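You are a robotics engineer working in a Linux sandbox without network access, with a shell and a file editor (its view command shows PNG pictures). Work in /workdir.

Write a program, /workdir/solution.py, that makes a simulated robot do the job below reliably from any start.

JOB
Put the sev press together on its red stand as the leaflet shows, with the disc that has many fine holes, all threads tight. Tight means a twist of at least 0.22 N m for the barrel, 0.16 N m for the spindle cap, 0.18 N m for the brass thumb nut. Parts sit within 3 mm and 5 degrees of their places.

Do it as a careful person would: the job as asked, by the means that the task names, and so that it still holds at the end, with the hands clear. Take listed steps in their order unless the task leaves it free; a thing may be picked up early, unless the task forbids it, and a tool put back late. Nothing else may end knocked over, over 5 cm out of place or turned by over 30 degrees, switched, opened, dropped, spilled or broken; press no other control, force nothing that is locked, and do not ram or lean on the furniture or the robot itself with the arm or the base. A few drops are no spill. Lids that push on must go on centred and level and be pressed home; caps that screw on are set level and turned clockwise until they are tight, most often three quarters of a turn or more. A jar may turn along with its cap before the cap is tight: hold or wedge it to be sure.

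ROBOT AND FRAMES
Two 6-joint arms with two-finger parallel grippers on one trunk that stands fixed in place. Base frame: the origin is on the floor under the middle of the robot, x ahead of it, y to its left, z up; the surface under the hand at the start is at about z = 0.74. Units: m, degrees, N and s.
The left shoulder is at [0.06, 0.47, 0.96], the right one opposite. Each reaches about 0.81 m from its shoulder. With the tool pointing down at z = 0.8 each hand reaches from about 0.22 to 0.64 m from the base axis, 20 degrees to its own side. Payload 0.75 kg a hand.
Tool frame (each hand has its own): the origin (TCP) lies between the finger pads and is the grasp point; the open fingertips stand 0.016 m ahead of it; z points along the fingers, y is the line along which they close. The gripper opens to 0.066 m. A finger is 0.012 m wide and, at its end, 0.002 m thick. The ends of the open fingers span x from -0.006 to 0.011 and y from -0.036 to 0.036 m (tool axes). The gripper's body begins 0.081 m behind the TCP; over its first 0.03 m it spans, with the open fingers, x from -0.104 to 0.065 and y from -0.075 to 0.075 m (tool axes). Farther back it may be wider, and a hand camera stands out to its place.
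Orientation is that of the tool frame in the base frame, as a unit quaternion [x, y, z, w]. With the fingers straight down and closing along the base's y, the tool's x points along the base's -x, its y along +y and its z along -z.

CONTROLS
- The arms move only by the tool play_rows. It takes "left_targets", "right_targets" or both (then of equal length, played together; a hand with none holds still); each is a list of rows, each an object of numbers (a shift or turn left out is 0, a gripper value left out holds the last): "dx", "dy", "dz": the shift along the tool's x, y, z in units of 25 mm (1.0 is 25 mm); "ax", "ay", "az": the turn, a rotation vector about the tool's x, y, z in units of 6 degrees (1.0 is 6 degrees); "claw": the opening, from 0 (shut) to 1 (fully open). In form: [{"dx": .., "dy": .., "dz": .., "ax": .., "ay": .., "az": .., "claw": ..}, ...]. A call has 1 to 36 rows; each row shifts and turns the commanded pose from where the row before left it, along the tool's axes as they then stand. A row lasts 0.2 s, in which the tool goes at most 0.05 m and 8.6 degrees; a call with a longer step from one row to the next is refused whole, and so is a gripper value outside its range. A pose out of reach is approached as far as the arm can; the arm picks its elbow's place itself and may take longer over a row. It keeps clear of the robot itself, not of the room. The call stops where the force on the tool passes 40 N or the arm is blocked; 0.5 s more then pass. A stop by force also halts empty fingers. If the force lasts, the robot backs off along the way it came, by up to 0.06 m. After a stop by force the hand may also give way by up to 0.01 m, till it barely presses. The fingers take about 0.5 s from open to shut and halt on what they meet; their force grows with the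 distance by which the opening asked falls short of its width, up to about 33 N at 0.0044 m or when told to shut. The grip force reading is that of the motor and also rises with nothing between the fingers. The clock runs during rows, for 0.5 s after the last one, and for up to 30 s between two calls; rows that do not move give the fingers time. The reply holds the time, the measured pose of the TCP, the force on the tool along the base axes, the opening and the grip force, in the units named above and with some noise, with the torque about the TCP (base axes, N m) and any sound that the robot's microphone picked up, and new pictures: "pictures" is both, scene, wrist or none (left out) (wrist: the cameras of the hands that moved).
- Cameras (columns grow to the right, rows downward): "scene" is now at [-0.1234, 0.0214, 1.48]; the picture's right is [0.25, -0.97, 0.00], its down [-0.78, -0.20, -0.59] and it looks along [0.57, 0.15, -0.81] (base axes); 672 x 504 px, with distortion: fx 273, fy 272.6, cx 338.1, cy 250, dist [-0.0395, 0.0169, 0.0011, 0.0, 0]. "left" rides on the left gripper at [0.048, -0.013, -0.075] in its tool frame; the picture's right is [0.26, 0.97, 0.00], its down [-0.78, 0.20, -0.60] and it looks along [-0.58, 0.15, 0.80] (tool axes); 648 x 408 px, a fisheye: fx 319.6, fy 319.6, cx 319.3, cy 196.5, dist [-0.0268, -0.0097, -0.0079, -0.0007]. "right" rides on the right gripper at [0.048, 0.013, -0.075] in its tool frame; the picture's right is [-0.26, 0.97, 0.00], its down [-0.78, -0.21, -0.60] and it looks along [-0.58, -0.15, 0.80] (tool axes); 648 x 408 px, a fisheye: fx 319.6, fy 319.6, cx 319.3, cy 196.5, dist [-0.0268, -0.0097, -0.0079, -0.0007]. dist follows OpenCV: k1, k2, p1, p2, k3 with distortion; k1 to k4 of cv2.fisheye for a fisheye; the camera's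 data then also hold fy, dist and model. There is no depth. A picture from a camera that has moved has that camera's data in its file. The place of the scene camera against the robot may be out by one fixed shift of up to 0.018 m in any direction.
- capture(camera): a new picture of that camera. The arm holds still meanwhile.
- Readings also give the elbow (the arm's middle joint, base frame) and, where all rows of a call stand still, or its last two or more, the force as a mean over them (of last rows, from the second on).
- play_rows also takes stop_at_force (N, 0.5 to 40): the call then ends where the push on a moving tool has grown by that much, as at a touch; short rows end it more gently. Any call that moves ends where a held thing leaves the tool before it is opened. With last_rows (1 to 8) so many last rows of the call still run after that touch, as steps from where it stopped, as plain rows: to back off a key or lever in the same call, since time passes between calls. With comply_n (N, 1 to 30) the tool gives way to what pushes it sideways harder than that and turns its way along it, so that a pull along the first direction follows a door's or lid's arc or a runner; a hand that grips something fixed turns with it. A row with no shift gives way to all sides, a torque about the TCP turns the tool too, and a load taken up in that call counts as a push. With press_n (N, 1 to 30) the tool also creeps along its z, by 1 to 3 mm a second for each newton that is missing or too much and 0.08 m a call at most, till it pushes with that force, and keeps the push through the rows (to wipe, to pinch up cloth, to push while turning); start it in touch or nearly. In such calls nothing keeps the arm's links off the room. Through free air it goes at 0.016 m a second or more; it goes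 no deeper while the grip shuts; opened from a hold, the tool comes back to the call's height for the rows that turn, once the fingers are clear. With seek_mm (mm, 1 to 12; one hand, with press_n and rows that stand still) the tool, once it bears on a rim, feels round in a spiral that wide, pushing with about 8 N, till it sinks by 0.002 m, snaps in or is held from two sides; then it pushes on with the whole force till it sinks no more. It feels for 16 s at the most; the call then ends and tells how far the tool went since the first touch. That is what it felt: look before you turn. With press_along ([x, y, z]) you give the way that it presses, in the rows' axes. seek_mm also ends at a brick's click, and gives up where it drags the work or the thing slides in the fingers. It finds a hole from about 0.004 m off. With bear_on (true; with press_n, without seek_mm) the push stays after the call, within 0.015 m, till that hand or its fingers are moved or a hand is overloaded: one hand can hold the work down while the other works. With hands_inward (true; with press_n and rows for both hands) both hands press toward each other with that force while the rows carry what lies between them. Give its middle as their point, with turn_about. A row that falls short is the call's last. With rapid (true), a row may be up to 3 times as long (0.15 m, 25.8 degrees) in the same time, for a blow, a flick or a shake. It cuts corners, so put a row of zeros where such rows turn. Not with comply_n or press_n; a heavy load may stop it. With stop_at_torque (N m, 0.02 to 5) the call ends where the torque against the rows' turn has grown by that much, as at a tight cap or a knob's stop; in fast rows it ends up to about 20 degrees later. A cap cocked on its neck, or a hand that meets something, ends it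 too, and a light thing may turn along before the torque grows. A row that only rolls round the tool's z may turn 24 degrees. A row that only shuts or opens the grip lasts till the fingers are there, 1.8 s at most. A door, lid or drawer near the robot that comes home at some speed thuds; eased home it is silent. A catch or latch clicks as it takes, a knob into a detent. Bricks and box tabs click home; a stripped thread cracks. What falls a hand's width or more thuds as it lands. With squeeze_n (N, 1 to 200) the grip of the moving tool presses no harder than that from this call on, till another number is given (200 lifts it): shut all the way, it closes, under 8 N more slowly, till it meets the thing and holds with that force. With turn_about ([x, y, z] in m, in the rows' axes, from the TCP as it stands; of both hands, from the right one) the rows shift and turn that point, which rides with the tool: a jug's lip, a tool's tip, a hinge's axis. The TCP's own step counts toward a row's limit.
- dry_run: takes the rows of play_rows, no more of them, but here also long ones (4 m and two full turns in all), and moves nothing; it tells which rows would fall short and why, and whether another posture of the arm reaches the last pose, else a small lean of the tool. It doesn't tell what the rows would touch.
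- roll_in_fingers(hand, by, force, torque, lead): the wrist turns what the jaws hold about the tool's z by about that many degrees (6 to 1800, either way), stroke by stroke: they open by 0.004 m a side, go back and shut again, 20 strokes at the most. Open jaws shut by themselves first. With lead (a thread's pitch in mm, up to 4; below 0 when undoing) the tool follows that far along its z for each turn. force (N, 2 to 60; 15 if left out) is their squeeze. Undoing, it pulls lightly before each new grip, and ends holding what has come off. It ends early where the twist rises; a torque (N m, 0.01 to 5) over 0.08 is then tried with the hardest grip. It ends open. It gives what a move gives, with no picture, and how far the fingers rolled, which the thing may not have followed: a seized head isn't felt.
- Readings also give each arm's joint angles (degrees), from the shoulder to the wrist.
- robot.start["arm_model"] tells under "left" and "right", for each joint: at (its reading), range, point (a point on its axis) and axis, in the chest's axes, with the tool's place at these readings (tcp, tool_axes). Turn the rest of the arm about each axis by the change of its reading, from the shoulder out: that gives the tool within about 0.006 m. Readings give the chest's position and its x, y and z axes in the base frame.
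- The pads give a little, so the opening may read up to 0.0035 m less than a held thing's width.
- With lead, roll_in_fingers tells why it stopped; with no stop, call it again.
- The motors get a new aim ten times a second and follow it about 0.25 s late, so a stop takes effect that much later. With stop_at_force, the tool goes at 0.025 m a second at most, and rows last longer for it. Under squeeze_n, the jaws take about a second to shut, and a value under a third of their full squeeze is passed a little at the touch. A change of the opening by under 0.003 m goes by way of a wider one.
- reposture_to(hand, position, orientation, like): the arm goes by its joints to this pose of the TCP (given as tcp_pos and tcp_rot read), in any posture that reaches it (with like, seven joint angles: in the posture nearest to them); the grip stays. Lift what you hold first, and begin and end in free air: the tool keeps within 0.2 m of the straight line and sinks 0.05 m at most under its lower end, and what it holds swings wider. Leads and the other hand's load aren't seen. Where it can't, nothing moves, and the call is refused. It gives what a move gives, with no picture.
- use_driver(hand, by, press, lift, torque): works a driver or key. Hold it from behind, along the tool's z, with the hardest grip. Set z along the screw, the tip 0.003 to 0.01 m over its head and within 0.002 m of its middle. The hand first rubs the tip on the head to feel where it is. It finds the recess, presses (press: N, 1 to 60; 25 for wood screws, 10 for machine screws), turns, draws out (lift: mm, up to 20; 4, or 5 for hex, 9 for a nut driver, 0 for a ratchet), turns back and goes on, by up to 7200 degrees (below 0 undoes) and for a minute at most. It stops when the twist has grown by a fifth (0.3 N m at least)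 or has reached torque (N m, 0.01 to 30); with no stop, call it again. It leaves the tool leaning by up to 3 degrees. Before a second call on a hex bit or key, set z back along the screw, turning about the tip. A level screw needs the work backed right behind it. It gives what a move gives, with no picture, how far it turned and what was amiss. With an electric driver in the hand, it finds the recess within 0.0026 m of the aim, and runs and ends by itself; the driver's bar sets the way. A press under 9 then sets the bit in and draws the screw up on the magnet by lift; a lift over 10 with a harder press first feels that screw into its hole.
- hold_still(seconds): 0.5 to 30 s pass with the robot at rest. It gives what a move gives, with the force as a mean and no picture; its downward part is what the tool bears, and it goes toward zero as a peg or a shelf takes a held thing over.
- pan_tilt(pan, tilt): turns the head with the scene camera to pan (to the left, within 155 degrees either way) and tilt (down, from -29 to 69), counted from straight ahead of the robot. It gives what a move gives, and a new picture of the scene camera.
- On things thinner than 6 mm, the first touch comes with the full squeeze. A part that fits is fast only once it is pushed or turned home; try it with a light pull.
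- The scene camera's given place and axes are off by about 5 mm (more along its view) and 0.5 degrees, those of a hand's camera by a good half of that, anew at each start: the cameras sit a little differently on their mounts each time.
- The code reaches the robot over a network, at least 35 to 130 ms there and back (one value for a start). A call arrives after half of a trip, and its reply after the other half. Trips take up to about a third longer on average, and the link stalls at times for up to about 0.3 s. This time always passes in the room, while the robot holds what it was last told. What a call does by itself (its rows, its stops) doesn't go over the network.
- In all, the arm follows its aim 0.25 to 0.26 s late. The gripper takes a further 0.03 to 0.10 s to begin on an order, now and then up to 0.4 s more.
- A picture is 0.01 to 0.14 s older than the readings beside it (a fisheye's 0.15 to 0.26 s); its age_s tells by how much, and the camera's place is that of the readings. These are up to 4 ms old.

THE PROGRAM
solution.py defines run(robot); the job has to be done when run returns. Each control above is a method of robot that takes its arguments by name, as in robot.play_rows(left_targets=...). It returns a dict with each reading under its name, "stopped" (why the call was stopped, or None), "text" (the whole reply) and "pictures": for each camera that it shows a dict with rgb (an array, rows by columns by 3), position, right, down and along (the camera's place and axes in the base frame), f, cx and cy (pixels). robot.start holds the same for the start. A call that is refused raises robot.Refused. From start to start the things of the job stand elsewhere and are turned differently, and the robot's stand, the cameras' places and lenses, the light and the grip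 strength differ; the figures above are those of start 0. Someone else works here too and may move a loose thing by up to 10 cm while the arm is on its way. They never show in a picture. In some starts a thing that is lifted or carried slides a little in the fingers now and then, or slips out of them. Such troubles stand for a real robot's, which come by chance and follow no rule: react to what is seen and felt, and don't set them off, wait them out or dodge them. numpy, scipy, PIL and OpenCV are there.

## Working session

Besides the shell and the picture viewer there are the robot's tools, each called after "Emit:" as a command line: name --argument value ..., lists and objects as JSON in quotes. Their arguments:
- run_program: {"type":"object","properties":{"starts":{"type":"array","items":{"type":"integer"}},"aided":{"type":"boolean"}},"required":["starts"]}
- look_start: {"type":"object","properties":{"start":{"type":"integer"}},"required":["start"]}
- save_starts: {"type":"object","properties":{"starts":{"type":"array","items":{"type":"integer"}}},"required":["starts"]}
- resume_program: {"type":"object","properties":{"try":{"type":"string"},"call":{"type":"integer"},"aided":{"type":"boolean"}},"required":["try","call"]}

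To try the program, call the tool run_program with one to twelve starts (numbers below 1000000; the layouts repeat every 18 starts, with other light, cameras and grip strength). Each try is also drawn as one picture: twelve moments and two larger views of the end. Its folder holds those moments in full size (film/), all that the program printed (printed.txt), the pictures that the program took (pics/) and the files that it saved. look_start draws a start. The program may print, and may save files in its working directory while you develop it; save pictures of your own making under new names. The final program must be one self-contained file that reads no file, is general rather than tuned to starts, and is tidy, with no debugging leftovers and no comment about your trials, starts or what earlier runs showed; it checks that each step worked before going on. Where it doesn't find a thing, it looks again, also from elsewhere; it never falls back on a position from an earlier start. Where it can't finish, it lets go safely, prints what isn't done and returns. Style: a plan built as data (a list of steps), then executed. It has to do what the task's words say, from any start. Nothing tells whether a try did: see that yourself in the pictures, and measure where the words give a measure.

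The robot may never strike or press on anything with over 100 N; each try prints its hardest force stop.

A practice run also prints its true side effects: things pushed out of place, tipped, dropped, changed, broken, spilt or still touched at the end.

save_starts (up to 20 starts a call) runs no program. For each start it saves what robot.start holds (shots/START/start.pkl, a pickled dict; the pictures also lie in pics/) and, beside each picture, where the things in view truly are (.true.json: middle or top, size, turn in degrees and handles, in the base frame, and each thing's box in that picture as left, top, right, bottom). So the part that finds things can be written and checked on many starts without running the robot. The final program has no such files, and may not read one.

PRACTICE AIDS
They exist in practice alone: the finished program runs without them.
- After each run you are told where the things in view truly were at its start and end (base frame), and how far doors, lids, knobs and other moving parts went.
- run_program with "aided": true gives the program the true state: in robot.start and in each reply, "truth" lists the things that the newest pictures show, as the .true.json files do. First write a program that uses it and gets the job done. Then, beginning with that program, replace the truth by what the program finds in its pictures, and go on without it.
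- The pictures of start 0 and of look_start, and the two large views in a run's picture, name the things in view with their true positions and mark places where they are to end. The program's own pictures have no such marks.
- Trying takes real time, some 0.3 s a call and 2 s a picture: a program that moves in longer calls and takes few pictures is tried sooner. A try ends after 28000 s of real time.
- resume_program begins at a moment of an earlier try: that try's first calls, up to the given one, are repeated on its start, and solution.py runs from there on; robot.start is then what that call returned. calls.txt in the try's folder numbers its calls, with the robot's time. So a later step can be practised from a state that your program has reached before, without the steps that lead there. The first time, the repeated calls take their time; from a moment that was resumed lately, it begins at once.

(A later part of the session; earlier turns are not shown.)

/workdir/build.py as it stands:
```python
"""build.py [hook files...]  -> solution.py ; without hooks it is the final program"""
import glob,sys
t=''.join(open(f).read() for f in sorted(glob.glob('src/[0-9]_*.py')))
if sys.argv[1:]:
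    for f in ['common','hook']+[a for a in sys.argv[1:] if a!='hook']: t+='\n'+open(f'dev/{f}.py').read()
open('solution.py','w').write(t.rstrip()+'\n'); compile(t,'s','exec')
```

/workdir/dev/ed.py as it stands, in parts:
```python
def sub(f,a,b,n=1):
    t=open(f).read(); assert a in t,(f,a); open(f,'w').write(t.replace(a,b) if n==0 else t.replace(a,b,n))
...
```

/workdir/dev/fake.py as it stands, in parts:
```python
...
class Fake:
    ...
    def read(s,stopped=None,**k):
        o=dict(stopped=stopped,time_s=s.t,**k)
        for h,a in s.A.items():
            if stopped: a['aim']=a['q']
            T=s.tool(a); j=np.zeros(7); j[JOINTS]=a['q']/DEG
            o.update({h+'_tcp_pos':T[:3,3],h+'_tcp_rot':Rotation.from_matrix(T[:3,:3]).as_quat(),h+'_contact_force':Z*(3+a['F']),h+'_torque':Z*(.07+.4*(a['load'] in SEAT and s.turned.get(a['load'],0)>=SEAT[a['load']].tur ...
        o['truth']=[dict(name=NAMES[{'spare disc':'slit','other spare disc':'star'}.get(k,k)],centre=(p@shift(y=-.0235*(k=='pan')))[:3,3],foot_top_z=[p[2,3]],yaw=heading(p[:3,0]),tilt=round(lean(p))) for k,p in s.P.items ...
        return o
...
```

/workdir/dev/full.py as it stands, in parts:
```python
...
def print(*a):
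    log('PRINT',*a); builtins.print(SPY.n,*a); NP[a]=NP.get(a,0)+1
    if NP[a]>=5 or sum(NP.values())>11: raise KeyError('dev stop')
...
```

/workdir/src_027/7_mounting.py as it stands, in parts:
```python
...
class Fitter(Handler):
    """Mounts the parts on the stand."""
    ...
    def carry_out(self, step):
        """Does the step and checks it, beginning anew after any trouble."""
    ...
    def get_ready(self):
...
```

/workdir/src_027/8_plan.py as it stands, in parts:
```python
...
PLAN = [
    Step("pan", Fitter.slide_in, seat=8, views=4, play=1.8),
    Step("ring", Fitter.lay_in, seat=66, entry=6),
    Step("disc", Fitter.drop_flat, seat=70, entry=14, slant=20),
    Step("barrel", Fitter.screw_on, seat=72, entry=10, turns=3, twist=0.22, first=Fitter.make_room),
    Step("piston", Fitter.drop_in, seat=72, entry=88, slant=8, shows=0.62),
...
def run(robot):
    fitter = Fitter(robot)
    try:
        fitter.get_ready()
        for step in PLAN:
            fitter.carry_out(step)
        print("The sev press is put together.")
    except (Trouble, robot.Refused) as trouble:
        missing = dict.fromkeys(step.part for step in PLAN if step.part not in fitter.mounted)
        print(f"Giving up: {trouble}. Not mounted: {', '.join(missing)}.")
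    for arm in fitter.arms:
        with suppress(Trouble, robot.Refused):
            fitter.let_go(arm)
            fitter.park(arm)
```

```bash
cd /workdir && cat src/5_finding.py
```

```text
# ---------------------------------------------------------------- finding the parts

FIRM, LEVEL, LOOSE = slack(0.5, 0.3, 0.05, 0.2), slack(5, 1.5, 0.1, 15), slack(5, 8, 8, 15)
WIDE = (18, 12, 8, 5, 3, 2)
SURE, LIKELY = 0.5, 0.36
MANY = 16
POST = 14 * MM
DISC_FACE = grid(0.024, MM / 2).reshape(97, 97, 3)
HANDLE_UNDERSIDE = MM * np.array([(x, y, 3.2 * (abs(x) < 35)) for x, y in product(range(-57, 58), range(-8, 9, 4))])
SURVEY = {"right": [(0.35, -0.03), (0.55, -0.08), (0.45, -0.17), (0.55, -0.3), (0.42, -0.35), (0.33, -0.2)],
          "left": [(0.42, 0.52), (0.35, 0.32), (0.5, 0.32), (0.5, 0.08), (0.33, 0.08)]}
TILES = [np.array([x, y, TABLE]) for x in (0.28, 0.4, 0.52, 0.63) for y in np.arange(-0.36, 0.65, 0.12)]


def middle(name, pose):
    return moved(pose, np.mean(extent(name), axis=0))


def rests(name, leans):
    """The poses in which the part can lie at these leans, with its middle over the origin."""
    for tip in leans:
        pose = turn(X, tip)
        pose = shift(*-middle(name, pose)[:2], -moved(pose, corners(name))[:, 2].min()) @ pose
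        period = PARTS[name].alike or (360 if tip % 180 else 1)
        yield from (turn(Z, yaw) @ pose for yaw in range(0, period, 6 if name == "handle" else 15))
    if name in DISCS:
        yield shift(z=POST)


def best_views(views, points, least=0.05):
    rated = sorted(((view.sight(points), view) for view in views), key=lambda pair: -pair[0])
    return [view for sight, view in rated[:3] if sight > least]


def with_handle(views, pose, within=180):
    """The pan's pose, turned by no more than so many degrees to where its handle shows."""
    useful = best_views(views, moved(pose, part_points("pan")))
    return best_turn(useful, SHAPES["pan"], PAN_HANDLE, pose, sorted(range(-within, within), key=abs))


def dots(view, pose):
    """A map of the small dark dots that the view shows on a disc at this pose."""
    face = sample(view.rgb, view.project(moved(pose, DISC_FACE + 2 * MM * Z))).sum(2)
    plain = cv2.morphologyEx(face + 1, cv2.MORPH_CLOSE, np.ones((11, 11)))
    dips = (1 - face / plain) * (norm(DISC_FACE, axis=2) < 0.02)
    return (dips > max(0.04, 0.4 * dips.max())).astype(np.uint8)


def holes(views, pose):
    """How many holes the disc shows in the view that shows most."""
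    useful = best_views(views, moved(pose, part_points("disc")))
    return max((cv2.connectedComponents(dots(view, pose))[0] - 1 for view in useful), default=0)


def plane_of_holes(views, seat):
    """The pose, in this seat or over it, at which two views agree best on where the disc's holes are."""
    def agreement(pose):
        one, other = (cv2.GaussianBlur(255 * dots(view, pose), (0, 0), 1) for view in (views[0], views[-1]))
        return cv2.matchTemplate(one, other[3:-3, 3:-3], cv2.TM_CCOEFF_NORMED).max() + 0.15 * (pose is seat)

    aslant = [seat @ shift(z=rise * MM) @ turn(Z, yaw) @ turn(X, tip)
              for yaw, tip, rise in product(range(0, 360, 15), range(14, 64, 7), (1, 4.5, 8))]
    return max([seat, shift(z=12 * MM) @ seat, *aslant], key=agreement)


class Finder(Cell):
    """Keeps track of where the parts and the press are."""

    def floors(self, points):
        """The height of the table, tray or press under each point."""
        fixed = [(SHAPES[name], self.places[name]) for name in [*self.places.keys() - PARTS.keys(), *self.mounted]]
        points = points * (1, 1, 0) + TABLE * Z
        eye = points.mean(0) + 8 * Z
        return TABLE + 8 * np.maximum(0, 1 - cast(fixed, eye, points)[0] / norm(points - eye, axis=1))

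    def around(self, name, pose):
        """The shapes that may hide some of the named thing."""
        reach = 0.12 + norm(extent(name)[1][:2])
        return [(SHAPES[other], place) for other, place in self.places.items()
                if other != name and "tray" not in other and norm(between(pose, place)[:2]) < reach]

    def appraise(self, name, views, pose):
        """Fits the thing in each view by itself, since their places don't agree to the millimetre."""
        shape, others = SHAPES[name], self.around(name, pose)
        found = [sighting([view], shape, fit([view], shape, pose, LEVEL, others=others), others)
                 for view in best_views(views, moved(pose, part_points(name)))]
        best = max(found, key=lambda one: one.evidence, default=Sighting(pose))
        return Sighting(best.pose, sum(one.due for one in found), sum(one.seen for one in found))

    def credit(self, found):
        """The evidence for a sighting: more if the part is upright, less if the hand has missed it in this pose."""
        misses = [pose for pose, _ in self.misses
                  if norm(between(pose, found.pose)[:3]) < 8 * MM and abs(lean(pose) - lean(found.pose)) < 20]
        return found.evidence + 5 * (lean(found.pose) < 20) - 5 * len(misses) - 100 * (found.share < 0.3)

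    def seek(self, name, views, tiles, leans, radius=0.06):
        """The best sighting of the part round the given spots, where no other loose part is known to be."""
        rated, step = [], 5 * MM if radius > 0.03 else 2.5 * MM
        for tile in tiles:
            shifts = grid(radius, step)
            for other in self.places.keys() & PARTS.keys() - {name}:
                if other not in self.mounted or (name, other) == ("piston", "barrel"):
                    away = norm((tile + shifts - self.places[other][:3, 3])[:, :2], axis=1)
                    shifts = shifts[away > extent(other)[1][1] + extent(name)[1][1] - 8 * MM]
            if "leaflet" in self.places:
                x, y, _ = moved(inv(self.places["leaflet"]), tile + shifts).T
                shifts = shifts[(y < extent("leaflet")[0][1]) | (np.abs(x) > extent("leaflet")[1][0])]
            useful = best_views(views, tile + shifts) if len(shifts) else []
            if useful:
                shifts[:, 2] = self.floors(tile + shifts) - TABLE
                poses = [shift(*tile[:2], TABLE) @ rest for rest in rests(name, leans)]
                rated += peaks(useful, SHAPES[name], poses, shifts, step)
        poses = [pose for tip in leans for pose in likeliest([p for p in rated if abs(lean(p[1]) - tip) < 1], 5)]
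        poses += [self.places[name]] if name in self.places else []
        found = sorted((self.appraise(name, views, pose) for pose in poses), key=self.credit)[-2:]
        if name == "pan":
            found = [self.appraise(name, views, with_handle(views, one.pose)) for one in found]
        if name == "handle":
            found = [self.propped(views, one, 2) for one in found]
        best = max(found, key=self.credit, default=Sighting(np.eye(4)))
        doubtful = found if best.share < 0.8 and name != "handle" else []
        askew = [rival for one in doubtful for rival in self.leaning(name, views, one.pose)]
        return max([best, *(rival for rival in askew if rival.share > best.share + 0.07)], key=self.credit)

    def propped(self, views, found, margin):
        """The handle's sighting, or one that is better by the margin in which it is propped on a rail or a rim."""
        useful = best_views(views, moved(found.pose, part_points("handle")))
        level = shift(*middle("handle", found.pose)[:2]) @ turn(Z, heading(found.pose[:3, 0]))
        floors = self.floors(moved(level, HANDLE_UNDERSIDE)) - HANDLE_UNDERSIDE[:, 2]
        ends = {end: floors[end * HANDLE_UNDERSIDE[:, 0] > 0.05].min() for end in (-1, 1)}
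        poses = [shift(z=ends[end] + 0.057 * tip * DEG) @ level @ turn(Y, end * tip)
                 for end, tip in product(ends, (0, 4.5, 6.5, 8.5, 11))]
        rivals = []
        for pose in [*poses, shift(z=floors.max()) @ level] if useful else []:
            rated = peaks(useful, SHAPES["handle"], [spun(pose, yaw) for yaw in (-4, 0, 4)], grid(0.012, MM), MM)
            rivals.append(self.appraise("handle", views, *likeliest(rated, 1)))
        return max([found, *rivals], key=lambda one: self.credit(one) + margin * (one is found))

    def leaning(self, name, views, pose):
        """Sightings of the part near this pose in which it leans on something."""
        useful = best_views(views, moved(pose, part_points(name)))
        tips = 12 * DEG * np.array([pose[:3, 0], np.cross(Z, pose[:3, 0])])
        for tip in (0 * Z, *tips, *-tips) if len(useful) > 1 else ():
            start = nudged(pose, np.r_[4 * MM * tip.any() * Z, tip])
            tilted = fit(useful, SHAPES[name], start, LOOSE, WIDE, self.around(name, pose))
            if lean(tilted) > (2 if name == "pan" else 6):
                yield self.appraise(name, views, tilted)

    def survey(self):
        """Seeks the parts that are missing all over the table, from new sides till all are found."""
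        for bearing in (0, 35, -35):
            if PARTS.keys() <= self.places.keys():
                return
            views = []
            for arm in (self.right, self.left):
                views += [self.view_from(arm, np.r_[spot, TABLE], bearing, 25, 0.3, 0) for spot in SURVEY[arm.side]]
            views = [view for view in views if view]
            self.review(views)
            for name in PARTS:
                if name not in self.places:
                    found = self.seek(name, views, TILES, (0,))
                    if found.share < PARTS[name].shows + 0.05:
                        found = max(found, self.seek(name, views, TILES, PARTS[name].falls), key=self.credit)
                    if found.share > PARTS[name].shows - (0.12 if bearing else 0.04):
                        self.places[name] = found.pose
            loose = [name for name in DISCS if name in self.places and name not in self.mounted]
            self.places.update(zip(loose, sorted(map(self.places.get, loose), key=lambda pose: -holes(views, pose))))

    def close_views(self, point, slant, distance, arm=None, count=2, screens=()):
        """Pictures of the point from different sides, which change from one time to the next."""
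        arm = arm or min(self.arms, key=lambda one: norm(point - one.chain.shoulder) - 0.04 * one.sign)
        views, swerve = [], next(self.swerves)
        for lower, roll, bearing in product((0, 10, 20, -20), (0, 160, -160), (-38, 38, 0, -76, 76)):
            view = self.view_from(arm, point, bearing + swerve, abs(slant + lower), distance, roll, screens)
            views += [view] if view else []
            if len(views) == count:
                break
        return views

    def locate(self, name):
        """Makes sure from close by where and how the part lies; seeks farther if it has gone."""
        leans = (0, *PARTS[name].falls)
        for _ in range(4):
            self.survey()
            if name not in self.places:
                break
            spot = middle(name, self.places[name])
            distance = 0.15 + norm(extent(name)[1] - extent(name)[0]) / 2
            screens = [other for other in ["stand", *self.mounted] if self.distance(spot[None], [other], 1) > 0.02]
            views = self.close_views(spot, 30, distance, screens=screens)
            self.review(views, [name])
            found = self.seek(name, views, [spot], leans, 0.03)
            enough = PARTS[name].shows - 0.06 * (norm((middle(name, found.pose) - spot)[:2]) < 6 * MM)
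            if name == "disc":
                enough = LIKELY if holes(views, found.pose) > MANY else 1
            if found.share > enough:
                self.places[name] = found.pose
                return
            found = self.seek(name, views, spot + grid(0.12, 0.12), leans)
            if found.share > PARTS[name].shows - 0.1 and norm(middle(name, found.pose) - spot) > 5 * MM:
                self.places[name] = found.pose
            else:
                del self.places[name]
        raise Trouble(f"the {name} is not to be found")

    def confirm(self, name, view):
        """Corrects the part's place by a last look from where the hand is about to take it."""
        pose = self.places[name]
        poses = [spun(pose, yaw) for yaw in (range(-12, 13, 3) if PARTS[name].alike else [0])]
        found = search([view], SHAPES[name], poses, 12 * MM, 1.5 * MM, LEVEL, others=self.around(name, pose))
        if name == "handle" and lean(pose) < 20:
            found = self.propped([view], found, 12)
        if found.share < max(0.31, PARTS[name].shows - 0.16):
            raise Trouble(f"the {name} is no longer where it was")
        self.places[name] = with_handle([view], found.pose, 24) if name == "pan" else found.pose

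    def review(self, views, without=()):
        """Follows the things that these views show well, in case they have been moved."""
        for name in self.places.keys() - {"leaflet", *self.mounted, *without}:
            pose, tray = self.places[name], "tray" in name
            useful = best_views(views, moved(pose, part_points(name)), 0.25)
            found = self.appraise(name, useful, pose)
            if found.share > SURE and name != "stand":
                self.put_down(name, found.pose)
            if useful and found.share < (0.8 if tray else SURE):
                quarters = range(0, 360, 90) if tray and len(useful) > 2 else [0]
                poses = [spun(pose, quarter + yaw) for quarter in quarters for yaw in range(-24, 25, 6)]
                rated = peaks(useful, SHAPES[name], poses, grid(0.03 if name in DISCS else 0.11, 5 * MM), 5 * MM)
                rival = max((self.appraise(name, useful, one) for one in likeliest(rated, 4)), key=self.credit)
                if rival.share > max(SURE, found.share) + 0.08 and rival.evidence > max(found.evidence, 0) + 15:
                    self.put_down(name, rival.pose)

    def put_down(self, name, seen):
        """Notes that the thing has slid and turned to where it is seen, with all that is mounted on it."""
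        pose = self.places[name]
        change = nudged(pose, between(pose, seen) * (1, 1, 0, 0, 0, 1)) @ inv(pose)
        for each in [name, *self.mounted] if name == "stand" else [name]:
            self.places[each] = change @ self.places[each]

    def press(self, origin):
        """The shape of the stand with all that is mounted on it, about this origin."""
        return [solid.moved(inv(origin) @ self.places[name]) for name in ["stand", *self.mounted]
                if name not in ("disc", "piston") for solid in SHAPES[name]]

    def find_press(self, views, height, others=(), widely=True):
        """Corrects the place of the press so that it is truest at this height; returns how far it was off."""
        centre = self.places["stand"] @ shift(z=height)
        shape = self.press(centre)
        found = sighting(views, shape, fit(views, shape, centre, FIRM, others=others), others)
        searches = [(12 * MM, [0]), (0.11, range(-32, 33, 8))] if widely else []
        for radius, yaws in searches:
            if found.share < 0.7:
                poses = [centre @ turn(Z, yaw) for yaw in yaws]
                rival = search(views, shape, poses, radius, radius / 22, slack(5, 0.5, 0.05, 5), others=others)
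                if rival.share > max(SURE, found.share + 0.1) and rival.evidence > max(found.evidence, 0) + 20:
                    found = rival
        if found.share > LIKELY:
            self.put_down("stand", found.pose)
        elif widely and found.due > 40:
            raise Trouble("the press is no longer where it was")
        return norm(between(centre, self.places["stand"])[:2])

    def locate_press(self):
        """Looks at the press from two sides with an empty hand."""
        height = max(moved(self.places[name], corners(name))[:, 2].max() for name in ["stand", *self.mounted]) - TABLE
        self.find_press(self.close_views(moved(self.places["stand"], height / 2 * Z), 35, 0.25, self.left), height)
```

```bash
cd /workdir && cat > /tmp/e.py <<'EOF'
exec(open('dev/ed.py').read())
sub('src/8_plan.py','''    fitter = Fitter(robot)
    try:
        fitter.get_ready()
        for step in PLAN:
            fitter.carry_out(step)
        print("The sev press is put together.")
    except (Trouble, robot.Refused) as trouble:
        missing = dict.fromkeys(step.part for step in PLAN if step.part not in fitter.mounted)
        print(f"Giving up: {trouble}. Not mounted: {', '.join(missing)}.")
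''','''    fitter, done = Fitter(robot), 0
    try:
        fitter.get_ready()
        for step in PLAN:
            fitter.carry_out(step)
            done += 1
        print("The sev press is put together.")
    except (Trouble, robot.Refused) as trouble:
        undone = dict.fromkeys(step.part for step in PLAN[done:])
        print(f"Giving up: {trouble}. Still to be mounted, tightened or checked: {', '.join(undone)}.")
''')
EOF
python3 /tmp/e.py && cat src/2_vision.py
```

```text
# ---------------------------------------------------------------- pictures

COLOURS = ("red", "brass", "wood", "dark", "green")


def sample(image, pixels):
    grid = pixels.reshape(len(pixels), -1, 2).astype(np.float32)
    return cv2.remap(image, grid, None, cv2.INTER_LINEAR).reshape(pixels.shape[:-1] + image.shape[2:])


def looks(rgb):
    """How much each colour looks like each stuff."""
    red, green, blue = np.moveaxis(np.log(rgb + 12), -1, 0)
    warm, yellow = red - green, green - blue
    glare = ramp(rgb[..., 0], 150, 200)  # bleaches brass
    return {"red": ramp(warm - 1.2 * np.maximum(yellow, 0), 0.12, 0.4),
            "brass": ramp(yellow * (1 + 0.8 * glare), 0.22, 0.5) * ramp(warm, -0.2, 0),
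            "wood": ramp(warm, 0.1, 0.25) * ramp(-yellow, -0.7, -0.4) * ramp(yellow, 0, 0.1),
            "green": ramp(-warm, 0.08, 0.4),
            "dark": ramp(-rgb.max(-1), -110, -60),
            "finger": -(red + green) / 3}


def cast(scene, eye, points):
    """Depth and stuff of what is met first on the way from the eye to each point."""
    rays = (points - eye) / norm(points - eye, axis=1)[:, None]
    depths, stuffs = [np.full(len(points), 9.0)], [""]
    for shape, pose in scene:
        local_eye, local_rays = moved(inv(pose), eye), rays @ pose[:3, :3]
        depths += [solid.depth(local_eye, local_rays) for solid in shape]
        stuffs += [solid.stuff for solid in shape]
    return np.min(depths, 0), np.array(stuffs)[np.argmin(depths, 0)]


@dataclass
class Outline:
    """The edge points of a shape that a view should show, and where it does show them."""
    points: np.ndarray
    pixels: np.ndarray
    normals: np.ndarray
    stuffs: np.ndarray
    flanks: np.ndarray
    weights: np.ndarray
    misses: np.ndarray = None
    strengths: np.ndarray = None

    def rises(self, stuff):
        """+1 where the stuff begins along the normal, -1 where it ends, else 0."""
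        return (self.stuffs[1] == stuff) * 1.0 - (self.stuffs[0] == stuff)


class View:
    """A picture, the pose of its camera, and the shapes that ride in front of it."""

    def __init__(self, shot):
        self.place = frame(Rotation.from_matrix(np.c_[shot["right"], shot["down"], shot["along"]]).as_matrix(),
                           shot["position"])
        self.focal = np.array([shot["f"], shot.get("fy", shot["f"])])
        self.centre = np.array([shot["cx"], shot["cy"]])
        self.bend = shot.get("dist", [0] * 5)
        self.fisheye = shot.get("model") == "fisheye"
        self.read_place, self.arm, self.joints, self.riders, self.maps = self.place, None, None, [], {}
        rgb = shot["rgb"].astype(np.float32)
        gain = 180 / max(float(np.percentile(rgb[::4, ::4], 85)), 1)
        self.rgb, self.white = cv2.GaussianBlur(rgb, (0, 0), 0.7) * gain, 240 * gain

    def valid(self, pixels):
        inside = ((pixels >= 2) & (pixels <= np.array(self.rgb.shape[1::-1]) - 3)).all(-1)
        return inside & (norm(pixels - self.centre, axis=-1) < (0.995 if self.fisheye else 9) * self.focal[0])

    def project(self, points):
        x, y, z = np.moveaxis(moved(inv(self.place), points), -1, 0)
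        k = self.bend
        if self.fisheye:
            radius = np.hypot(x, y) + 1e-12
            slant = np.minimum(np.arctan2(radius, z), 1.4)
            square = slant * slant
            gain = slant * (1 + square * (k[0] + square * (k[1] + square * (k[2] + square * k[3])))) / radius
            x, y = x * gain, y * gain
        else:
            x, y = x / np.maximum(z, MM), y / np.maximum(z, MM)
            square = x * x + y * y
            gain = 1 + square * (k[0] + square * (k[1] + square * k[4])) + 2 * (k[2] * y + k[3] * x)
            x, y = x * gain + k[3] * square, y * gain + k[2] * square
        return np.stack([x, y], -1) * self.focal + self.centre

    def outline(self, shape, pose, others=(), alone=False):
        """The edges of the shape that nothing hides; None if there are hardly any."""
        eye, gap = self.place[:3, 3], 5
        local_eye = moved(inv(pose), eye)
        spacing = gap * norm(local_eye - shape[0].corners.mean(0)) / self.focal[0]
        edges = [body.edges(local_eye, spacing) for solid in shape for body in (solid, solid.hole) if body]
        local, pieces, sharp = (np.concatenate(column) for column in zip(*edges))
        points, pieces = moved(pose, local), pieces @ pose[:3, :3].T
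        distance = norm(points - eye, axis=1)
        across = np.cross(points - eye, pieces)
        across *= (distance / self.focal[0] / norm(across, axis=1))[:, None]
        scene = [(shape, pose), *others]
        scene += [(rider, self.place @ at) for rider, at in self.riders if rider is not shape and not alone]
        probes = np.vstack([points + pixels * across for pixels in (0, -0.15, 0.15, -4, 4)])
        depth, stuff = (result.reshape(5, -1) for result in cast(scene, eye, probes))
        pixels = self.project(points)
        tangents = self.project(points + pieces / 2) - self.project(points - pieces / 2)
        lengths = norm(tangents, axis=1) + 1e-9
        normals = tangents[:, ::-1] * (1, -1) / lengths[:, None]
        normals *= np.sign(((self.project(points + across) - pixels) * normals).sum(1))[:, None]
        border, ledge = stuff[1] != stuff[2], np.abs(depth[1] - depth[2]) > 12 * MM
        shown = (depth[0] > distance - 0.4 * MM) & self.valid(pixels) & (stuff != "unseen").all(0)
        if shape[0].stuff == "finger":
            shown &= border
        else:
            crease = (stuff[3] == stuff[4]) & (np.abs(depth[3] - depth[4]) < 20 * MM)
            shown &= (stuff != "finger").all(0) & (border | crease | ledge)
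        if shown.sum() < 8:
            return None
        mirrors = ~sharp & (stuff[1:3] == "brass").any(0)  # a polished flank takes the colour of what is behind it
        weights = np.minimum(lengths / gap, 1) * np.where(border & ~mirrors, 1, np.where(ledge & ~mirrors, 0.6, 0.3))
        return Outline(local[shown], pixels[shown], normals[shown], stuff[1:3, shown], stuff[3:, shown], weights[shown])

    def match(self, outline, reach):
        """Looks up to reach pixels across the outline for the edges of the picture."""
        steps = np.arange(-reach - 3, reach + 3.01, 0.5)
        line = outline.pixels[:, None] + steps[:, None] * outline.normals[:, None]
        along = outline.normals[:, None, ::-1] * (1.5, -1.5)
        colour = sum(sample(self.rgb, line + side * along) for side in (-1, 0, 1)) / 3
        valid = self.valid(line)
        slope = norm(colour[:, 8:-4] - colour[:, 4:-8], axis=2) / 2 * (valid[:, 12:] & valid[:, :-12])
        agreement, known = np.zeros_like(slope), np.zeros((len(slope), 1))
        for stuff, share in looks(colour).items():
            rises = outline.rises(stuff)[:, None]
            agreement += rises * (share[:, 12:] - share[:, :-12])
            known += np.abs(rises)
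        agreement = np.where(known > 0, np.clip(2 * agreement / np.maximum(known, 1), 0.1, 1), 0.5)
        peak = np.pad((slope[:, 1:-1] >= slope[:, :-2]) & (slope[:, 1:-1] > slope[:, 2:]), ((0, 0), (1, 1)))
        merit = peak * agreement * slope / (slope + 12) * np.exp(-0.5 * (steps[6:-6] / reach) ** 2)
        each, best = np.arange(len(slope)), np.clip(merit.argmax(1), 1, slope.shape[1] - 2)
        before, top, after = (slope[each, best + k] for k in (-1, 0, 1))
        fine = np.clip((before - after) / np.minimum(2 * (before - 2 * top + after), -1e-6), -0.5, 0.5)
        outline.misses = steps[6 + best] + fine / 2
        outline.strengths = merit[each, best] * (top > 2)
        return outline

    def hits(self, outline):
        """For each matched point, from 0 to 1: it lies on an edge, with the right colours on both sides."""
        colour = sample(self.rgb, np.stack([outline.pixels + side * outline.normals for side in (-4, 4)]))
        like = looks(colour)
        brass = np.max([2 * like["brass"], 0.6 * like["dark"], colour.max(2) > self.white], 0)
        right = np.select([outline.flanks == stuff for stuff in ("brass", "dark", "wood", "red")],
                          [brass, 1.4 - 2 * like["green"], 1, 1], 1.5 - 1.5 * like["brass"]).clip(0, 1).prod(0)
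        return right * ramp(-np.abs(outline.misses), -2, -0.8) * ramp(outline.strengths, 0.03, 0.15)

    def errors(self, outline, pose):
        """Pixels by which the shape, at this pose, lies off the edges that were matched."""
        return ((self.project(moved(pose, outline.points)) - outline.pixels) * outline.normals).sum(1) - outline.misses

    def free(self):
        """Mask of the pixels that show the room rather than the hand or its load."""
        mask = self.valid(np.dstack(np.indices(self.rgb.shape[:2])[::-1])).astype(np.float32)
        for shape, at in self.riders:
            for solid in shape:
                rim = self.project(moved(self.place @ at, solid.edges(inv(at)[:3, 3], 10 * MM)[0]))
                cv2.fillConvexPoly(mask, cv2.convexHull(rim.astype(np.int32)), 0)
        return cv2.erode(mask, np.ones((5, 5)))

    def cues(self, size):
        """Maps, size pixels to a cell, of what is free, of the edges' direction and of where each colour begins."""
        if size not in self.maps:
            dx, dy = (cv2.Sobel(self.rgb, -1, *order, scale=0.125) for order in ((1, 0), (0, 1)))
            xx, yy, xy = (dx * dx).sum(2), (dy * dy).sum(2), (dx * dy).sum(2)
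            energy = xx + yy + max(25, 10 * np.median(xx + yy))
            shares, free = looks(self.rgb), self.free()
            pairs = {"edge": [(xx - yy) / energy / 3, 2 * xy / energy / 3]}
            for stuff in COLOURS:
                pairs[stuff] = [cv2.Sobel(shares[stuff], -1, *order, scale=0.125) for order in ((1, 0), (0, 1))]
            gain = free[..., None] * (2.5 * (size ** 2 + 2) ** 0.5)
            maps = {"free": free, **{name: np.dstack(pair) * gain for name, pair in pairs.items()}}
            self.maps[size] = {name: cv2.GaussianBlur(layer, (0, 0), size)[::size, ::size].copy()
                               for name, layer in maps.items()}
        return self.maps[size]

    def scan(self, shape, pose, shifts, step):
        """How well the shape suits the picture at many shifts, which lie step apart, and how much of it shows."""
        outline = self.outline(shape, pose, alone=True)
        if not outline:
            return np.zeros((2, len(shifts)))
        size = 2 if step * self.focal[0] < 6 * norm(pose[:3, 3] - self.place[:3, 3]) else 4
        total = np.cumsum(outline.weights / ((outline.normals @ outline.normals.T) ** 4 @ outline.weights))
        some = np.searchsorted(total, (np.arange(50) + 0.5) / 50 * total[-1])
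        cells = self.project(moved(pose, outline.points[some]) + shifts[:, None]) / size
        x, y = outline.normals[some].T
        wanted = {"edge": np.c_[x * x - y * y, 2 * x * y]}
        wanted.update({stuff: np.c_[x, y] * outline.rises(stuff)[some, None] for stuff in COLOURS})
        merit = sum(np.einsum("spc,pc->s", sample(self.cues(size)[name], cells), cue)
                    for name, cue in wanted.items() if cue.any())
        return np.array([merit / len(some), sample(self.cues(size)["free"], cells).mean(1)])

    def sight(self, points):
        """How well the view shows the points: 0 if not at all, and the more the nearer they are."""
        free = sample(self.cues(4)["free"], self.project(points) / 4)
        return np.mean(free * ramp(-norm(points - self.place[:3, 3], axis=1), -0.6, -0.1))


def solve(errors, weights, guess, slack, tolerance):
    """Robust least squares; the unknowns are drawn toward zero as their slack tells."""
    for _ in range(4):
        error = errors(guess)
        slopes = np.stack([(errors(guess + 1e-6 * unit) - error) / 1e-6 for unit in np.eye(len(guess))], 1)
        trust = weights / (1 + (error / tolerance) ** 2) ** 2
        stiffness = slopes.T @ (slopes * trust[:, None]) + np.diag(slack ** -2.0)
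        guess = guess - np.linalg.solve(stiffness, slopes.T @ (trust * error) + guess / slack ** 2)
    return guess


def slack(level_mm, height_mm, tilt, yaw):
    return np.array([level_mm * MM, level_mm * MM, height_mm * MM, tilt * DEG, tilt * DEG, yaw * DEG])


def matches(views, shape, pose, reach, others=()):
    outlines = [(view, view.outline(shape, pose, others)) for view in views]
    return [(view, view.match(outline, reach)) for view, outline in outlines if outline]


def fit(views, shape, pose, leeway, reaches=(8, 5, 3, 2), others=()):
    """The pose near the given one at which the shape lies best on the pictures' edges."""
    step = np.zeros(6)
    for reach in reaches:
        found = matches(views, shape, nudged(pose, step), reach, others)
        if found:
            step = solve(lambda x: np.concatenate([view.errors(edges, nudged(pose, x)) for view, edges in found]),
                         np.concatenate([edges.weights * edges.strengths for _, edges in found]),
                         step, leeway, max(1, reach / 3))
    return nudged(pose, step)


def register(views, shape, pose, leeway, others=()):
    """Corrects the place of each view so that it shows the shape at just this pose."""
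    for view in views:
        view.place = pose @ inv(fit([view], shape, pose, leeway, others=others)) @ view.place


@dataclass
class Sighting:
    """A pose of a shape, the length of outline that should show, and the length that does."""
    pose: np.ndarray
    due: float = 0.0
    seen: float = 0.0

    @property
    def share(self):
        return self.seen / (self.due + 2)

    @property
    def evidence(self):
        return self.seen - 0.4 * self.due


def sighting(views, shape, pose, others=()):
    found = matches(views, shape, pose, 3, others)
    return Sighting(pose, sum(edges.weights.sum() for _, edges in found),
                    sum(edges.weights @ view.hits(edges) for view, edges in found))


def best_turn(views, shape, key, pose, yaws, others=()):
    """The pose turned about its own axis so that one solid of the shape, the key, shows best."""
    rest, poses = shape[:key] + shape[key + 1:], [pose @ turn(Z, yaw) for yaw in yaws]
    found = (sighting(views, [shape[key]], turned, [(rest, turned), *others]) for turned in poses)
    return max(found, key=lambda one: one.share * one.seen ** 0.5).pose


def grid(radius, step):
    side = np.arange(-round(radius / step), round(radius / step) + 1) * step
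    return np.array(list(product(side, side, [0])))


def peaks(views, shape, poses, shifts, step):
    """Each pose at the shift that suits the pictures best, with its merit."""
    for pose in poses:
        merit, shown = sum(view.scan(shape, pose, shifts, step) for view in views)
        merit = merit / (shown + 0.7)
        yield merit.max(), shift(*shifts[merit.argmax()]) @ pose


def likeliest(rated, count):
    """The best poses of those rated, no two of them alike."""
    chosen, alike = [], slack(6, 3, 18, 18)
    for _, pose in sorted(rated, key=lambda peak: -peak[0]):
        if len(chosen) < count and all(np.abs(between(pose, other) / alike).max() > 1 for other in chosen):
            chosen.append(pose)
    return chosen


def search(views, shape, poses, radius, step, leeway, count=4, others=()):
    """The best sighting of the shape within the radius of any of the poses."""
    fits = [fit(views, shape, pose, leeway, others=others)
            for pose in likeliest(peaks(views, shape, poses, grid(radius, step), step), count)]
    return max((sighting(views, shape, pose, others) for pose in fits), key=lambda found: found.share)
```

```bash
cd /workdir && python3 build.py && wc solution.py && cp -r src src_028 && (python3 -m pyflakes solution.py 2>&1 | head); grep -n -i -E "truth|open\(|pickle|debug|trial|earlier" solution.py | head; cp solution.py /workdir/solution_028.py
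```

```text
  2110  13498 108876 solution.py
python3.13: No module named pyflakes
```

Emit:
run_program --starts '[139,140,141,142,143,144,145,146]'

```text
start 139: the program ran to its end; ended at 2125 s after 1048 calls; force stops 0; side effects: none; picture: runs/030_start139/film.png
truly, at the start (base frame, m): press stand middle [0.373, 0.169, 0.776], turned 17.0 degrees; catch pan middle [0.489, 0.467, 0.755], turned 6.0 degrees; six-sided ring middle [0.439, 0.0, 0.752], turned -90.0 degrees; fine-holed disc middle [0.376, 0.425, 0.759], turned -84.0 degrees; piston middle [0.403, -0.156, 0.76], turned 155.0 degrees; cross handle middle [0.309, -0.075, 0.747], turned 85.0 degrees; barrel middle [0.438, -0.245, 0.784], turned -65.0 degrees; spindle cap middle [0.625, -0.13, 0.784], turned -96.0 degrees; brass thumb nut middle [0.507, 0.102, 0.749], turned 167.0 degrees; grey tray middle [0.439, -0.075, 0.748], turned -90.0 degrees; slit disc middle [0.384, 0.347, 0.759], turned -84.0 degrees; green tray middle [0.448, 0.432, 0.749], turned -84.0 degrees; leaflet middle [0.704, 0.149, 0.873], turned -95.0 degrees; star disc middle [0.368, 0.502, 0.759], turned -84.0 degrees; folded yellow t-shirt middle [0.483, -0.559, 0.77], turned -89.0 degrees
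truly, at the end (base frame, m): press stand middle [0.373, 0.169, 0.776], turned 17.0 degrees; catch pan middle [0.38, 0.147, 0.759], turned 17.0 degrees; six-sided ring middle [0.373, 0.169, 0.814], turned -106.0 degrees; cross handle middle [0.373, 0.169, 0.963], turned -179.0 degrees; barrel middle [0.373, 0.169, 0.856], turned 8.0 degrees; spindle cap middle [0.373, 0.169, 0.932], turned 1.0 degrees; brass thumb nut middle [0.373, 0.169, 0.976], turned 158.0 degrees; star disc middle [0.368, 0.502, 0.759], turned -84.0 degrees; folded yellow t-shirt middle [0.483, -0.559, 0.77], turned -89.0 degrees; folded yellow t-shirt middle [0.487, -0.555, 0.75], turned -91.0 degrees; green tray middle [0.448, 0.432, 0.749], turned -84.0 degrees; slit disc middle [0.384, 0.347, 0.759], turned -84.0 degrees
Trouble: the pan has slid in the fingers; trying again.
Trouble: the left arm has no clear way; trying again.
Trouble: the left arm has no clear way; trying again.
Trouble: the left arm has no clear way; trying again.
Trouble: the left arm has no clear way; trying again.
Trouble: the left arm has no clear way; trying again.
Trouble: the left arm has no clear way; trying again.
The sev press is put together.

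start 140: the program ran to its end; ended at 1708 s after 849 calls; force stops 0; side effects: none; picture: runs/030_start140/film.png
truly, at the start (base frame, m): press stand middle [0.473, 0.18, 0.776], turned -174.0 degrees; catch pan middle [0.478, 0.453, 0.755], turned 9.0 degrees; six-sided ring middle [0.439, 0.0, 0.752], turned -90.0 degrees; fine-holed disc middle [0.367, 0.405, 0.759], turned -81.0 degrees; piston middle [0.293, -0.151, 0.756], turned 71.0 degrees; cross handle middle [0.364, -0.03, 0.76], turned -90.0 degrees; barrel middle [0.518, -0.026, 0.788], turned 80.0 degrees; spindle cap middle [0.463, -0.116, 0.788], turned -90.0 degrees; brass thumb nut middle [0.348, 0.133, 0.749], turned 2.0 degrees; grey tray middle [0.439, -0.075, 0.748], turned -90.0 degrees; slit disc middle [0.378, 0.328, 0.759], turned -81.0 degrees; green tray middle [0.438, 0.416, 0.749], turned -81.0 degrees; star disc middle [0.355, 0.482, 0.759], turned -81.0 degrees; leaflet middle [0.722, 0.12, 0.873], turned -98.0 degrees
truly, at the end (base frame, m): press stand middle [0.473, 0.18, 0.776], turned -174.0 degrees; catch pan middle [0.47, 0.203, 0.759], turned -174.0 degrees; six-sided ring middle [0.473, 0.18, 0.814], turned -117.0 degrees; cross handle middle [0.473, 0.18, 0.963], turned -80.0 degrees; barrel middle [0.473, 0.18, 0.856], turned 173.0 degrees; spindle cap middle [0.473, 0.18, 0.932], turned 11.0 degrees; brass thumb nut middle [0.473, 0.18, 0.976], turned 151.0 degrees; star disc middle [0.355, 0.482, 0.759], turned -81.0 degrees; folded yellow t-shirt middle [0.483, -0.559, 0.77], turned -89.0 degrees; folded yellow t-shirt middle [0.487, -0.555, 0.75], turned -91.0 degrees; green tray middle [0.438, 0.416, 0.749], turned -81.0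 degrees; slit disc middle [0.378, 0.328, 0.759], turned -81.0 degrees
The sev press is put together.

start 141: the program ran to its end; ended at 2170 s after 1031 calls; force stops 3, the hardest at 51 N; side effects: none; picture: runs/030_start141/film.png
truly, at the start (base frame, m): press stand middle [0.363, 0.216, 0.776], turned 39.0 degrees; catch pan middle [0.429, 0.428, 0.755], turned 17.0 degrees; six-sided ring middle [0.368, 0.051, 0.752], turned -91.0 degrees; fine-holed disc middle [0.322, 0.46, 0.759], turned -87.0 degrees; piston middle [0.541, -0.079, 0.756], turned 34.0 degrees; cross handle middle [0.293, 0.022, 0.76], turned -91.0 degrees; barrel middle [0.293, -0.208, 0.784], turned -162.0 degrees; spindle cap middle [0.378, -0.098, 0.788], turned 103.0 degrees; brass thumb nut middle [0.431, -0.205, 0.749], turned -80.0 degrees; grey tray middle [0.368, -0.024, 0.748], turned -91.0 degrees; slit disc middle [0.325, 0.382, 0.759], turned -87.0 degrees; leaflet middle [0.652, 0.256, 0.873], turned -87.0 degrees; folded yellow t-shirt middle [0.433, -0.509, 0.77], turned -89.0 degrees; folded yellow t-shirt middle [0.437, -0.505, 0.75], turned -91.0 degrees; green tray middle [0.394, 0.463, 0.749], turned -87.0 degrees
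truly, at the end (base frame, m): press stand middle [0.348, 0.231, 0.776], turned 29.0 degrees; catch pan middle [0.361, 0.21, 0.759], turned 31.0 degrees; six-sided ring middle [0.348, 0.232, 0.814], turned -93.0 degrees; cross handle middle [0.319, 0.171, 0.758], turned -25.0 degrees; barrel middle [0.348, 0.232, 0.856], turned -12.0 degrees; spindle cap middle [0.348, 0.232, 0.932], turned -75.0 degrees; brass thumb nut middle [0.431, -0.205, 0.749], turned -80.0 degrees; star disc middle [0.319, 0.538, 0.759], turned -87.0 degrees; folded yellow t-shirt middle [0.433, -0.509, 0.77], turned -89.0 degrees; green tray middle [0.394, 0.463, 0.749], turned -87.0 degrees; folded yellow t-shirt middle [0.437, -0.505, 0.75], turned -91.0 degrees; slit disc middle [0.325, 0.382, 0.759], turned -87.0 degrees; blue basket middle [0.664, -0.538, 0.757], turned 0.0 degrees
Trouble: the pan doesn't sit right; trying again.
Trouble: the left arm was stopped on its way: stopped in row 13 (left hand): the held thing left the tool; the commanded pose is now the measured one; trying again.
Trouble: the handle is no longer where it was; trying again.
Trouble: the fingers missed the handle; trying again.
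Trouble: the fingers missed the handle; trying again.
Trouble: the fingers met something before they were round the handle; trying again.
Trouble: the fingers missed the handle; trying again.
Trouble: the fingers missed the handle; trying again.
Trouble: the fingers missed the handle; trying again.
Trouble: the left arm was stopped on its way: stopped in row 5 (left hand): the force on the tool passed its limit at 40 N (the readings are from after the stop); the commanded pose is now the measured one; trying again.
Trouble: the fingers missed the handle; trying again.
Trouble: the fingers missed the handle; trying again.
Trouble: the fingers missed the handle; trying again.
Giving up: the handle could not be mounted. Still to be mounted, tightened or checked: handle, nut, pan.

start 142: the program ran to its end; ended at 2095 s after 1060 calls; force stops 1, the hardest at 40 N; side effects: none; picture: runs/030_start142/film.png
truly, at the start (base frame, m): press stand middle [0.376, 0.222, 0.776], turned -120.0 degrees; catch pan middle [0.413, 0.537, 0.755], turned 17.0 degrees; six-sided ring middle [0.538, -0.041, 0.748], turned -180.0 degrees; fine-holed disc middle [0.311, 0.472, 0.759], turned -73.0 degrees; piston middle [0.463, 0.034, 0.76], turned -141.0 degrees; cross handle middle [0.386, -0.015, 0.751], turned 84.0 degrees; barrel middle [0.27, -0.198, 0.784], turned -61.0 degrees; spindle cap middle [0.459, -0.095, 0.788], turned -90.0 degrees; brass thumb nut middle [0.47, -0.199, 0.749], turned -173.0 degrees; grey tray middle [0.389, -0.025, 0.748], turned -90.0 degrees; slit disc middle [0.335, 0.398, 0.759], turned -73.0 degrees; leaflet middle [0.666, 0.254, 0.873], turned -84.0 degrees
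truly, at the end (base frame, m): press stand middle [0.374, 0.219, 0.776], turned -118.0 degrees; catch pan middle [0.353, 0.232, 0.759], turned -118.0 degrees; six-sided ring middle [0.374, 0.219, 0.814], turned -1.0 degrees; cross handle middle [0.374, 0.219, 0.963], turned 145.0 degrees; barrel middle [0.374, 0.219, 0.856], turned 82.0 degrees; spindle cap middle [0.374, 0.219, 0.932], turned -34.0 degrees; brass thumb nut middle [0.374, 0.219, 0.976], turned -63.0 degrees; star disc middle [0.288, 0.547, 0.759], turned -73.0 degrees; folded yellow t-shirt middle [0.433, -0.509, 0.77], turned -89.0 degrees; green tray middle [0.38, 0.494, 0.749], turned -72.0 degrees; folded yellow t-shirt middle [0.437, -0.505, 0.75], turned -91.0 degrees; slit disc middle [0.335, 0.398, 0.759], turned -73.0 degrees; blue basket middle [0.664, -0.538, 0.757], turned 0.0 degrees
Trouble: the left arm was stopped on its way: stopped in row 13 (left hand): the held thing left the tool; the commanded pose is now the measured one; trying again.
Trouble: the fingers missed the disc; trying again.
Trouble: the left arm was stopped on its way: stopped in row 17 (left hand): the held thing left the tool; the commanded pose is now the measured one; trying again.
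Trouble: the left arm was stopped on its way: stopped in row 5 (left hand): the held thing left the tool; the commanded pose is now the measured one; trying again.
The sev press is put together.

start 143: the program ran to its end; ended at 1921 s after 959 calls; force stops 0; side effects: none; picture: runs/030_start143/film.png
truly, at the start (base frame, m): press stand middle [0.444, 0.196, 0.776], turned 92.0 degrees; catch pan middle [0.496, 0.431, 0.755], turned 178.0 degrees; six-sided ring middle [0.439, 0.0, 0.752], turned -90.0 degrees; fine-holed disc middle [0.389, 0.436, 0.759], turned -94.0 degrees; piston middle [0.469, 0.074, 0.756], turned -4.0 degrees; cross handle middle [0.34, -0.214, 0.75], turned -12.0 degrees; barrel middle [0.627, -0.129, 0.784], turned -168.0 degrees; spindle cap middle [0.509, -0.254, 0.784], turned -4.0 degrees; brass thumb nut middle [0.352, -0.08, 0.753], turned -61.0 degrees; slit disc middle [0.383, 0.358, 0.759], turned -94.0 degrees; grey tray middle [0.439, -0.075, 0.748], turned -90.0 degrees; green tray middle [0.461, 0.431, 0.749], turned -94.0 degrees
truly, at the end (base frame, m): press stand middle [0.445, 0.196, 0.776], turned 92.0 degrees; catch pan middle [0.47, 0.197, 0.759], turned 92.0 degrees; six-sided ring middle [0.445, 0.196, 0.814], turned -91.0 degrees; cross handle middle [0.446, 0.196, 0.963], turned 160.0 degrees; barrel middle [0.445, 0.196, 0.856], turned 16.0 degrees; spindle cap middle [0.445, 0.196, 0.932], turned 70.0 degrees; brass thumb nut middle [0.445, 0.196, 0.976], turned -55.0 degrees; star disc middle [0.395, 0.514, 0.759], turned -94.0 degrees; folded yellow t-shirt middle [0.483, -0.559, 0.77], turned -89.0 degrees; folded yellow t-shirt middle [0.487, -0.555, 0.75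], turned -91.0 degrees; green tray middle [0.461, 0.431, 0.749], turned -94.0 degrees; slit disc middle [0.383, 0.358, 0.759], turned -94.0 degrees
Trouble: the handle slipped out of the fingers; trying again.
The sev press is put together.

start 144: the program ran to its end; ended at 1996 s after 1039 calls; force stops 0; side effects: none; picture: runs/030_start144/film.png
truly, at the start (base frame, m): press stand middle [0.491, 0.263, 0.776], turned 169.0 degrees; catch pan middle [0.52, 0.485, 0.755], turned 6.0 degrees; six-sided ring middle [0.319, 0.238, 0.748], turned 112.0 degrees; fine-holed disc middle [0.391, 0.524, 0.759], turned -94.0 degrees; piston middle [0.302, -0.107, 0.756], turned 86.0 degrees; cross handle middle [0.308, 0.043, 0.747], turned -91.0 degrees; barrel middle [0.513, 0.067, 0.788], turned 91.0 degrees; spindle cap middle [0.591, -0.06, 0.784], turned -177.0 degrees; brass thumb nut middle [0.431, -0.043, 0.753], turned -105.0 degrees; grey tray middle [0.439, 0.025, 0.748], turned -90.0 degrees; slit disc middle [0.386, 0.446, 0.759], turned -94.0 degrees; leaflet middle [0.721, 0.28, 0.873], turned -96.0 degrees; green tray middle [0.463, 0.519, 0.749], turned -94.0 degrees
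truly, at the end (base frame, m): press stand middle [0.492, 0.263, 0.776], turned 169.0 degrees; catch pan middle [0.497, 0.286, 0.759], turned 169.0 degrees; six-sided ring middle [0.492, 0.263, 0.814], turned 106.0 degrees; cross handle middle [0.492, 0.263, 0.963], turned 3.0 degrees; barrel middle [0.492, 0.263, 0.856], turned -173.0 degrees; spindle cap middle [0.492, 0.263, 0.932], turned 3.0 degrees; brass thumb nut middle [0.492, 0.263, 0.976], turned 89.0 degrees; star disc middle [0.396, 0.602, 0.759], turned -94.0 degrees; slit disc middle [0.386, 0.446, 0.759], turned -94.0 degrees; green tray middle [0.463, 0.519, 0.749], turned -94.0 degrees; folded yellow t-shirt middle [0.483, -0.459, 0.77], turned -89.0 degrees; folded yellow t-shirt middle [0.487, -0.455, 0.75], turned -91.0 degrees
Trouble: the pan is no longer where it was; trying again.
Trouble: the pan doesn't sit right; trying again.
Trouble: the disc slipped out of the fingers; trying again.
The sev press is put together.

start 145: the program ran to its end; ended at 3114 s after 1409 calls; force stops 0; side effects: none; picture: runs/030_start145/film.png
truly, at the start (base frame, m): press stand middle [0.341, 0.071, 0.776], turned -61.0 degrees; catch pan middle [0.436, 0.344, 0.755], turned 2.0 degrees; six-sided ring middle [0.367, -0.094, 0.752], turned 12.0 degrees; fine-holed disc middle [0.32, 0.31, 0.759], turned -88.0 degrees; piston middle [0.498, -0.323, 0.756], turned 160.0 degrees; cross handle middle [0.354, -0.185, 0.751], turned 9.0 degrees; barrel middle [0.377, -0.351, 0.784], turned -34.0 degrees; spindle cap middle [0.563, -0.226, 0.784], turned -120.0 degrees; brass thumb nut middle [0.362, -0.26, 0.753], turned 77.0 degrees; grey tray middle [0.389, -0.175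, 0.748], turned -90.0 degrees; leaflet middle [0.636, 0.064, 0.873], turned -94.0 degrees; slit disc middle [0.323, 0.232, 0.759], turned -88.0 degrees; green tray middle [0.392, 0.312, 0.749], turned -88.0 degrees; folded yellow t-shirt middle [0.433, -0.659, 0.77], turned -89.0 degrees; folded yellow t-shirt middle [0.437, -0.655, 0.75], turned -91.0 degrees
truly, at the end (base frame, m): press stand middle [0.342, 0.071, 0.776], turned -61.0 degrees; catch pan middle [0.319, 0.058, 0.759], turned -59.0 degrees; six-sided ring middle [0.342, 0.071, 0.814], turned -4.0 degrees; cross handle middle [0.342, 0.071, 0.963], turned -80.0 degrees; barrel middle [0.342, 0.071, 0.856], turned 149.0 degrees; spindle cap middle [0.342, 0.071, 0.932], turned -79.0 degrees; brass thumb nut middle [0.342, 0.071, 0.976], turned -15.0 degrees; folded yellow t-shirt middle [0.433, -0.659, 0.77], turned -89.0 degrees; folded yellow t-shirt middle [0.437, -0.655, 0.75], turned -91.0 degrees; star disc middle [0.317, 0.388, 0.759], turned -88.0 degrees; green tray middle [0.392, 0.312, 0.749], turned -88.0 degrees; slit disc middle [0.322, 0.232, 0.759], turned -88.0 degrees; blue basket middle [0.664, -0.688, 0.757], turned 0.0 degrees
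Trouble: the pan doesn't sit right; trying again.
Trouble: the fingers missed the nut; trying again.
Trouble: the fingers missed the nut; trying again.
Trouble: the pan doesn't sit right; trying again.
Trouble: the pan doesn't sit right; trying again.
Trouble: the pan doesn't sit right; trying again.
Trouble: the pan doesn't sit right; trying again.
Trouble: the pan doesn't sit right; trying again.
Trouble: the pan doesn't sit right; trying again.
Trouble: the pan doesn't sit right; trying again.
Trouble: the pan doesn't sit right; trying again.
Trouble: the pan doesn't sit right; trying again.
Trouble: the pan doesn't sit right; trying again.
Trouble: the pan doesn't sit right; trying again.
Trouble: the pan doesn't sit right; trying again.
Giving up: the pan could not be mounted. Still to be mounted, tightened or checked: pan.

start 146: the program ran to its end; ended at 2240 s after 1298 calls; force stops 0; side effects: none; picture: runs/030_start146/film.png
truly, at the start (base frame, m): press stand middle [0.52, 0.144, 0.776], turned -92.0 degrees; catch pan middle [0.529, 0.482, 0.755], turned 157.0 degrees; six-sided ring middle [0.367, 0.154, 0.748], turned 174.0 degrees; fine-holed disc middle [0.417, 0.383, 0.759], turned -84.0 degrees; piston middle [0.642, -0.181, 0.756], turned -104.0 degrees; cross handle middle [0.417, -0.166, 0.756], turned -20.0 degrees; barrel middle [0.492, -0.038, 0.788], turned 112.0 degrees; spindle cap middle [0.562, -0.294, 0.784], turned 136.0 degrees; brass thumb nut middle [0.537, -0.19, 0.753], turned 33.0 degrees; slit disc middle [0.425, 0.306, 0.759], turned -84.0 degrees; folded yellow t-shirt middle [0.533, -0.609, 0.77], turned -89.0 degrees; folded yellow t-shirt middle [0.537, -0.605, 0.75], turned -91.0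 degrees; green tray middle [0.489, 0.391, 0.749], turned -84.0 degrees; star disc middle [0.409, 0.461, 0.759], turned -84.0 degrees; grey tray middle [0.489, -0.125, 0.748], turned -90.0 degrees
truly, at the end (base frame, m): press stand middle [0.518, 0.144, 0.776], turned -96.0 degrees; catch pan middle [0.494, 0.146, 0.759], turned -96.0 degrees; six-sided ring middle [0.518, 0.144, 0.814], turned -159.0 degrees; cross handle middle [0.518, 0.144, 0.963], turned -10.0 degrees; barrel middle [0.518, 0.144, 0.856], turned -155.0 degrees; spindle cap middle [0.518, 0.144, 0.932], turned -102.0 degrees; brass thumb nut middle [0.518, 0.144, 0.976], turned 97.0 degrees; star disc middle [0.409, 0.461, 0.759], turned -84.0 degrees; folded yellow t-shirt middle [0.533, -0.609, 0.77], turned -89.0 degrees; folded yellow t-shirt middle [0.537, -0.605, 0.75], turned -91.0 degrees; green tray middle [0.489, 0.391, 0.749], turned -84.0 degrees; slit disc middle [0.425, 0.306, 0.759], turned -84.0 degrees
Trouble: the left arm was stopped on its way: stopped in row 8 (left hand): the held thing left the tool; the commanded pose is now the measured one; trying again.
The sev press is put together.
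```

Emit:
save_starts --starts '[139,141,142,145]'

```text
shots/139: start.pkl, pics/000_scene.true.json, pics/000_right.true.json, pics/000_left.true.json
shots/141: start.pkl, pics/000_scene.true.json, pics/000_right.true.json, pics/000_left.true.json
shots/142: start.pkl, pics/000_scene.true.json, pics/000_right.true.json, pics/000_left.true.json
shots/145: start.pkl, pics/000_scene.true.json, pics/000_right.true.json, pics/000_left.true.json
```

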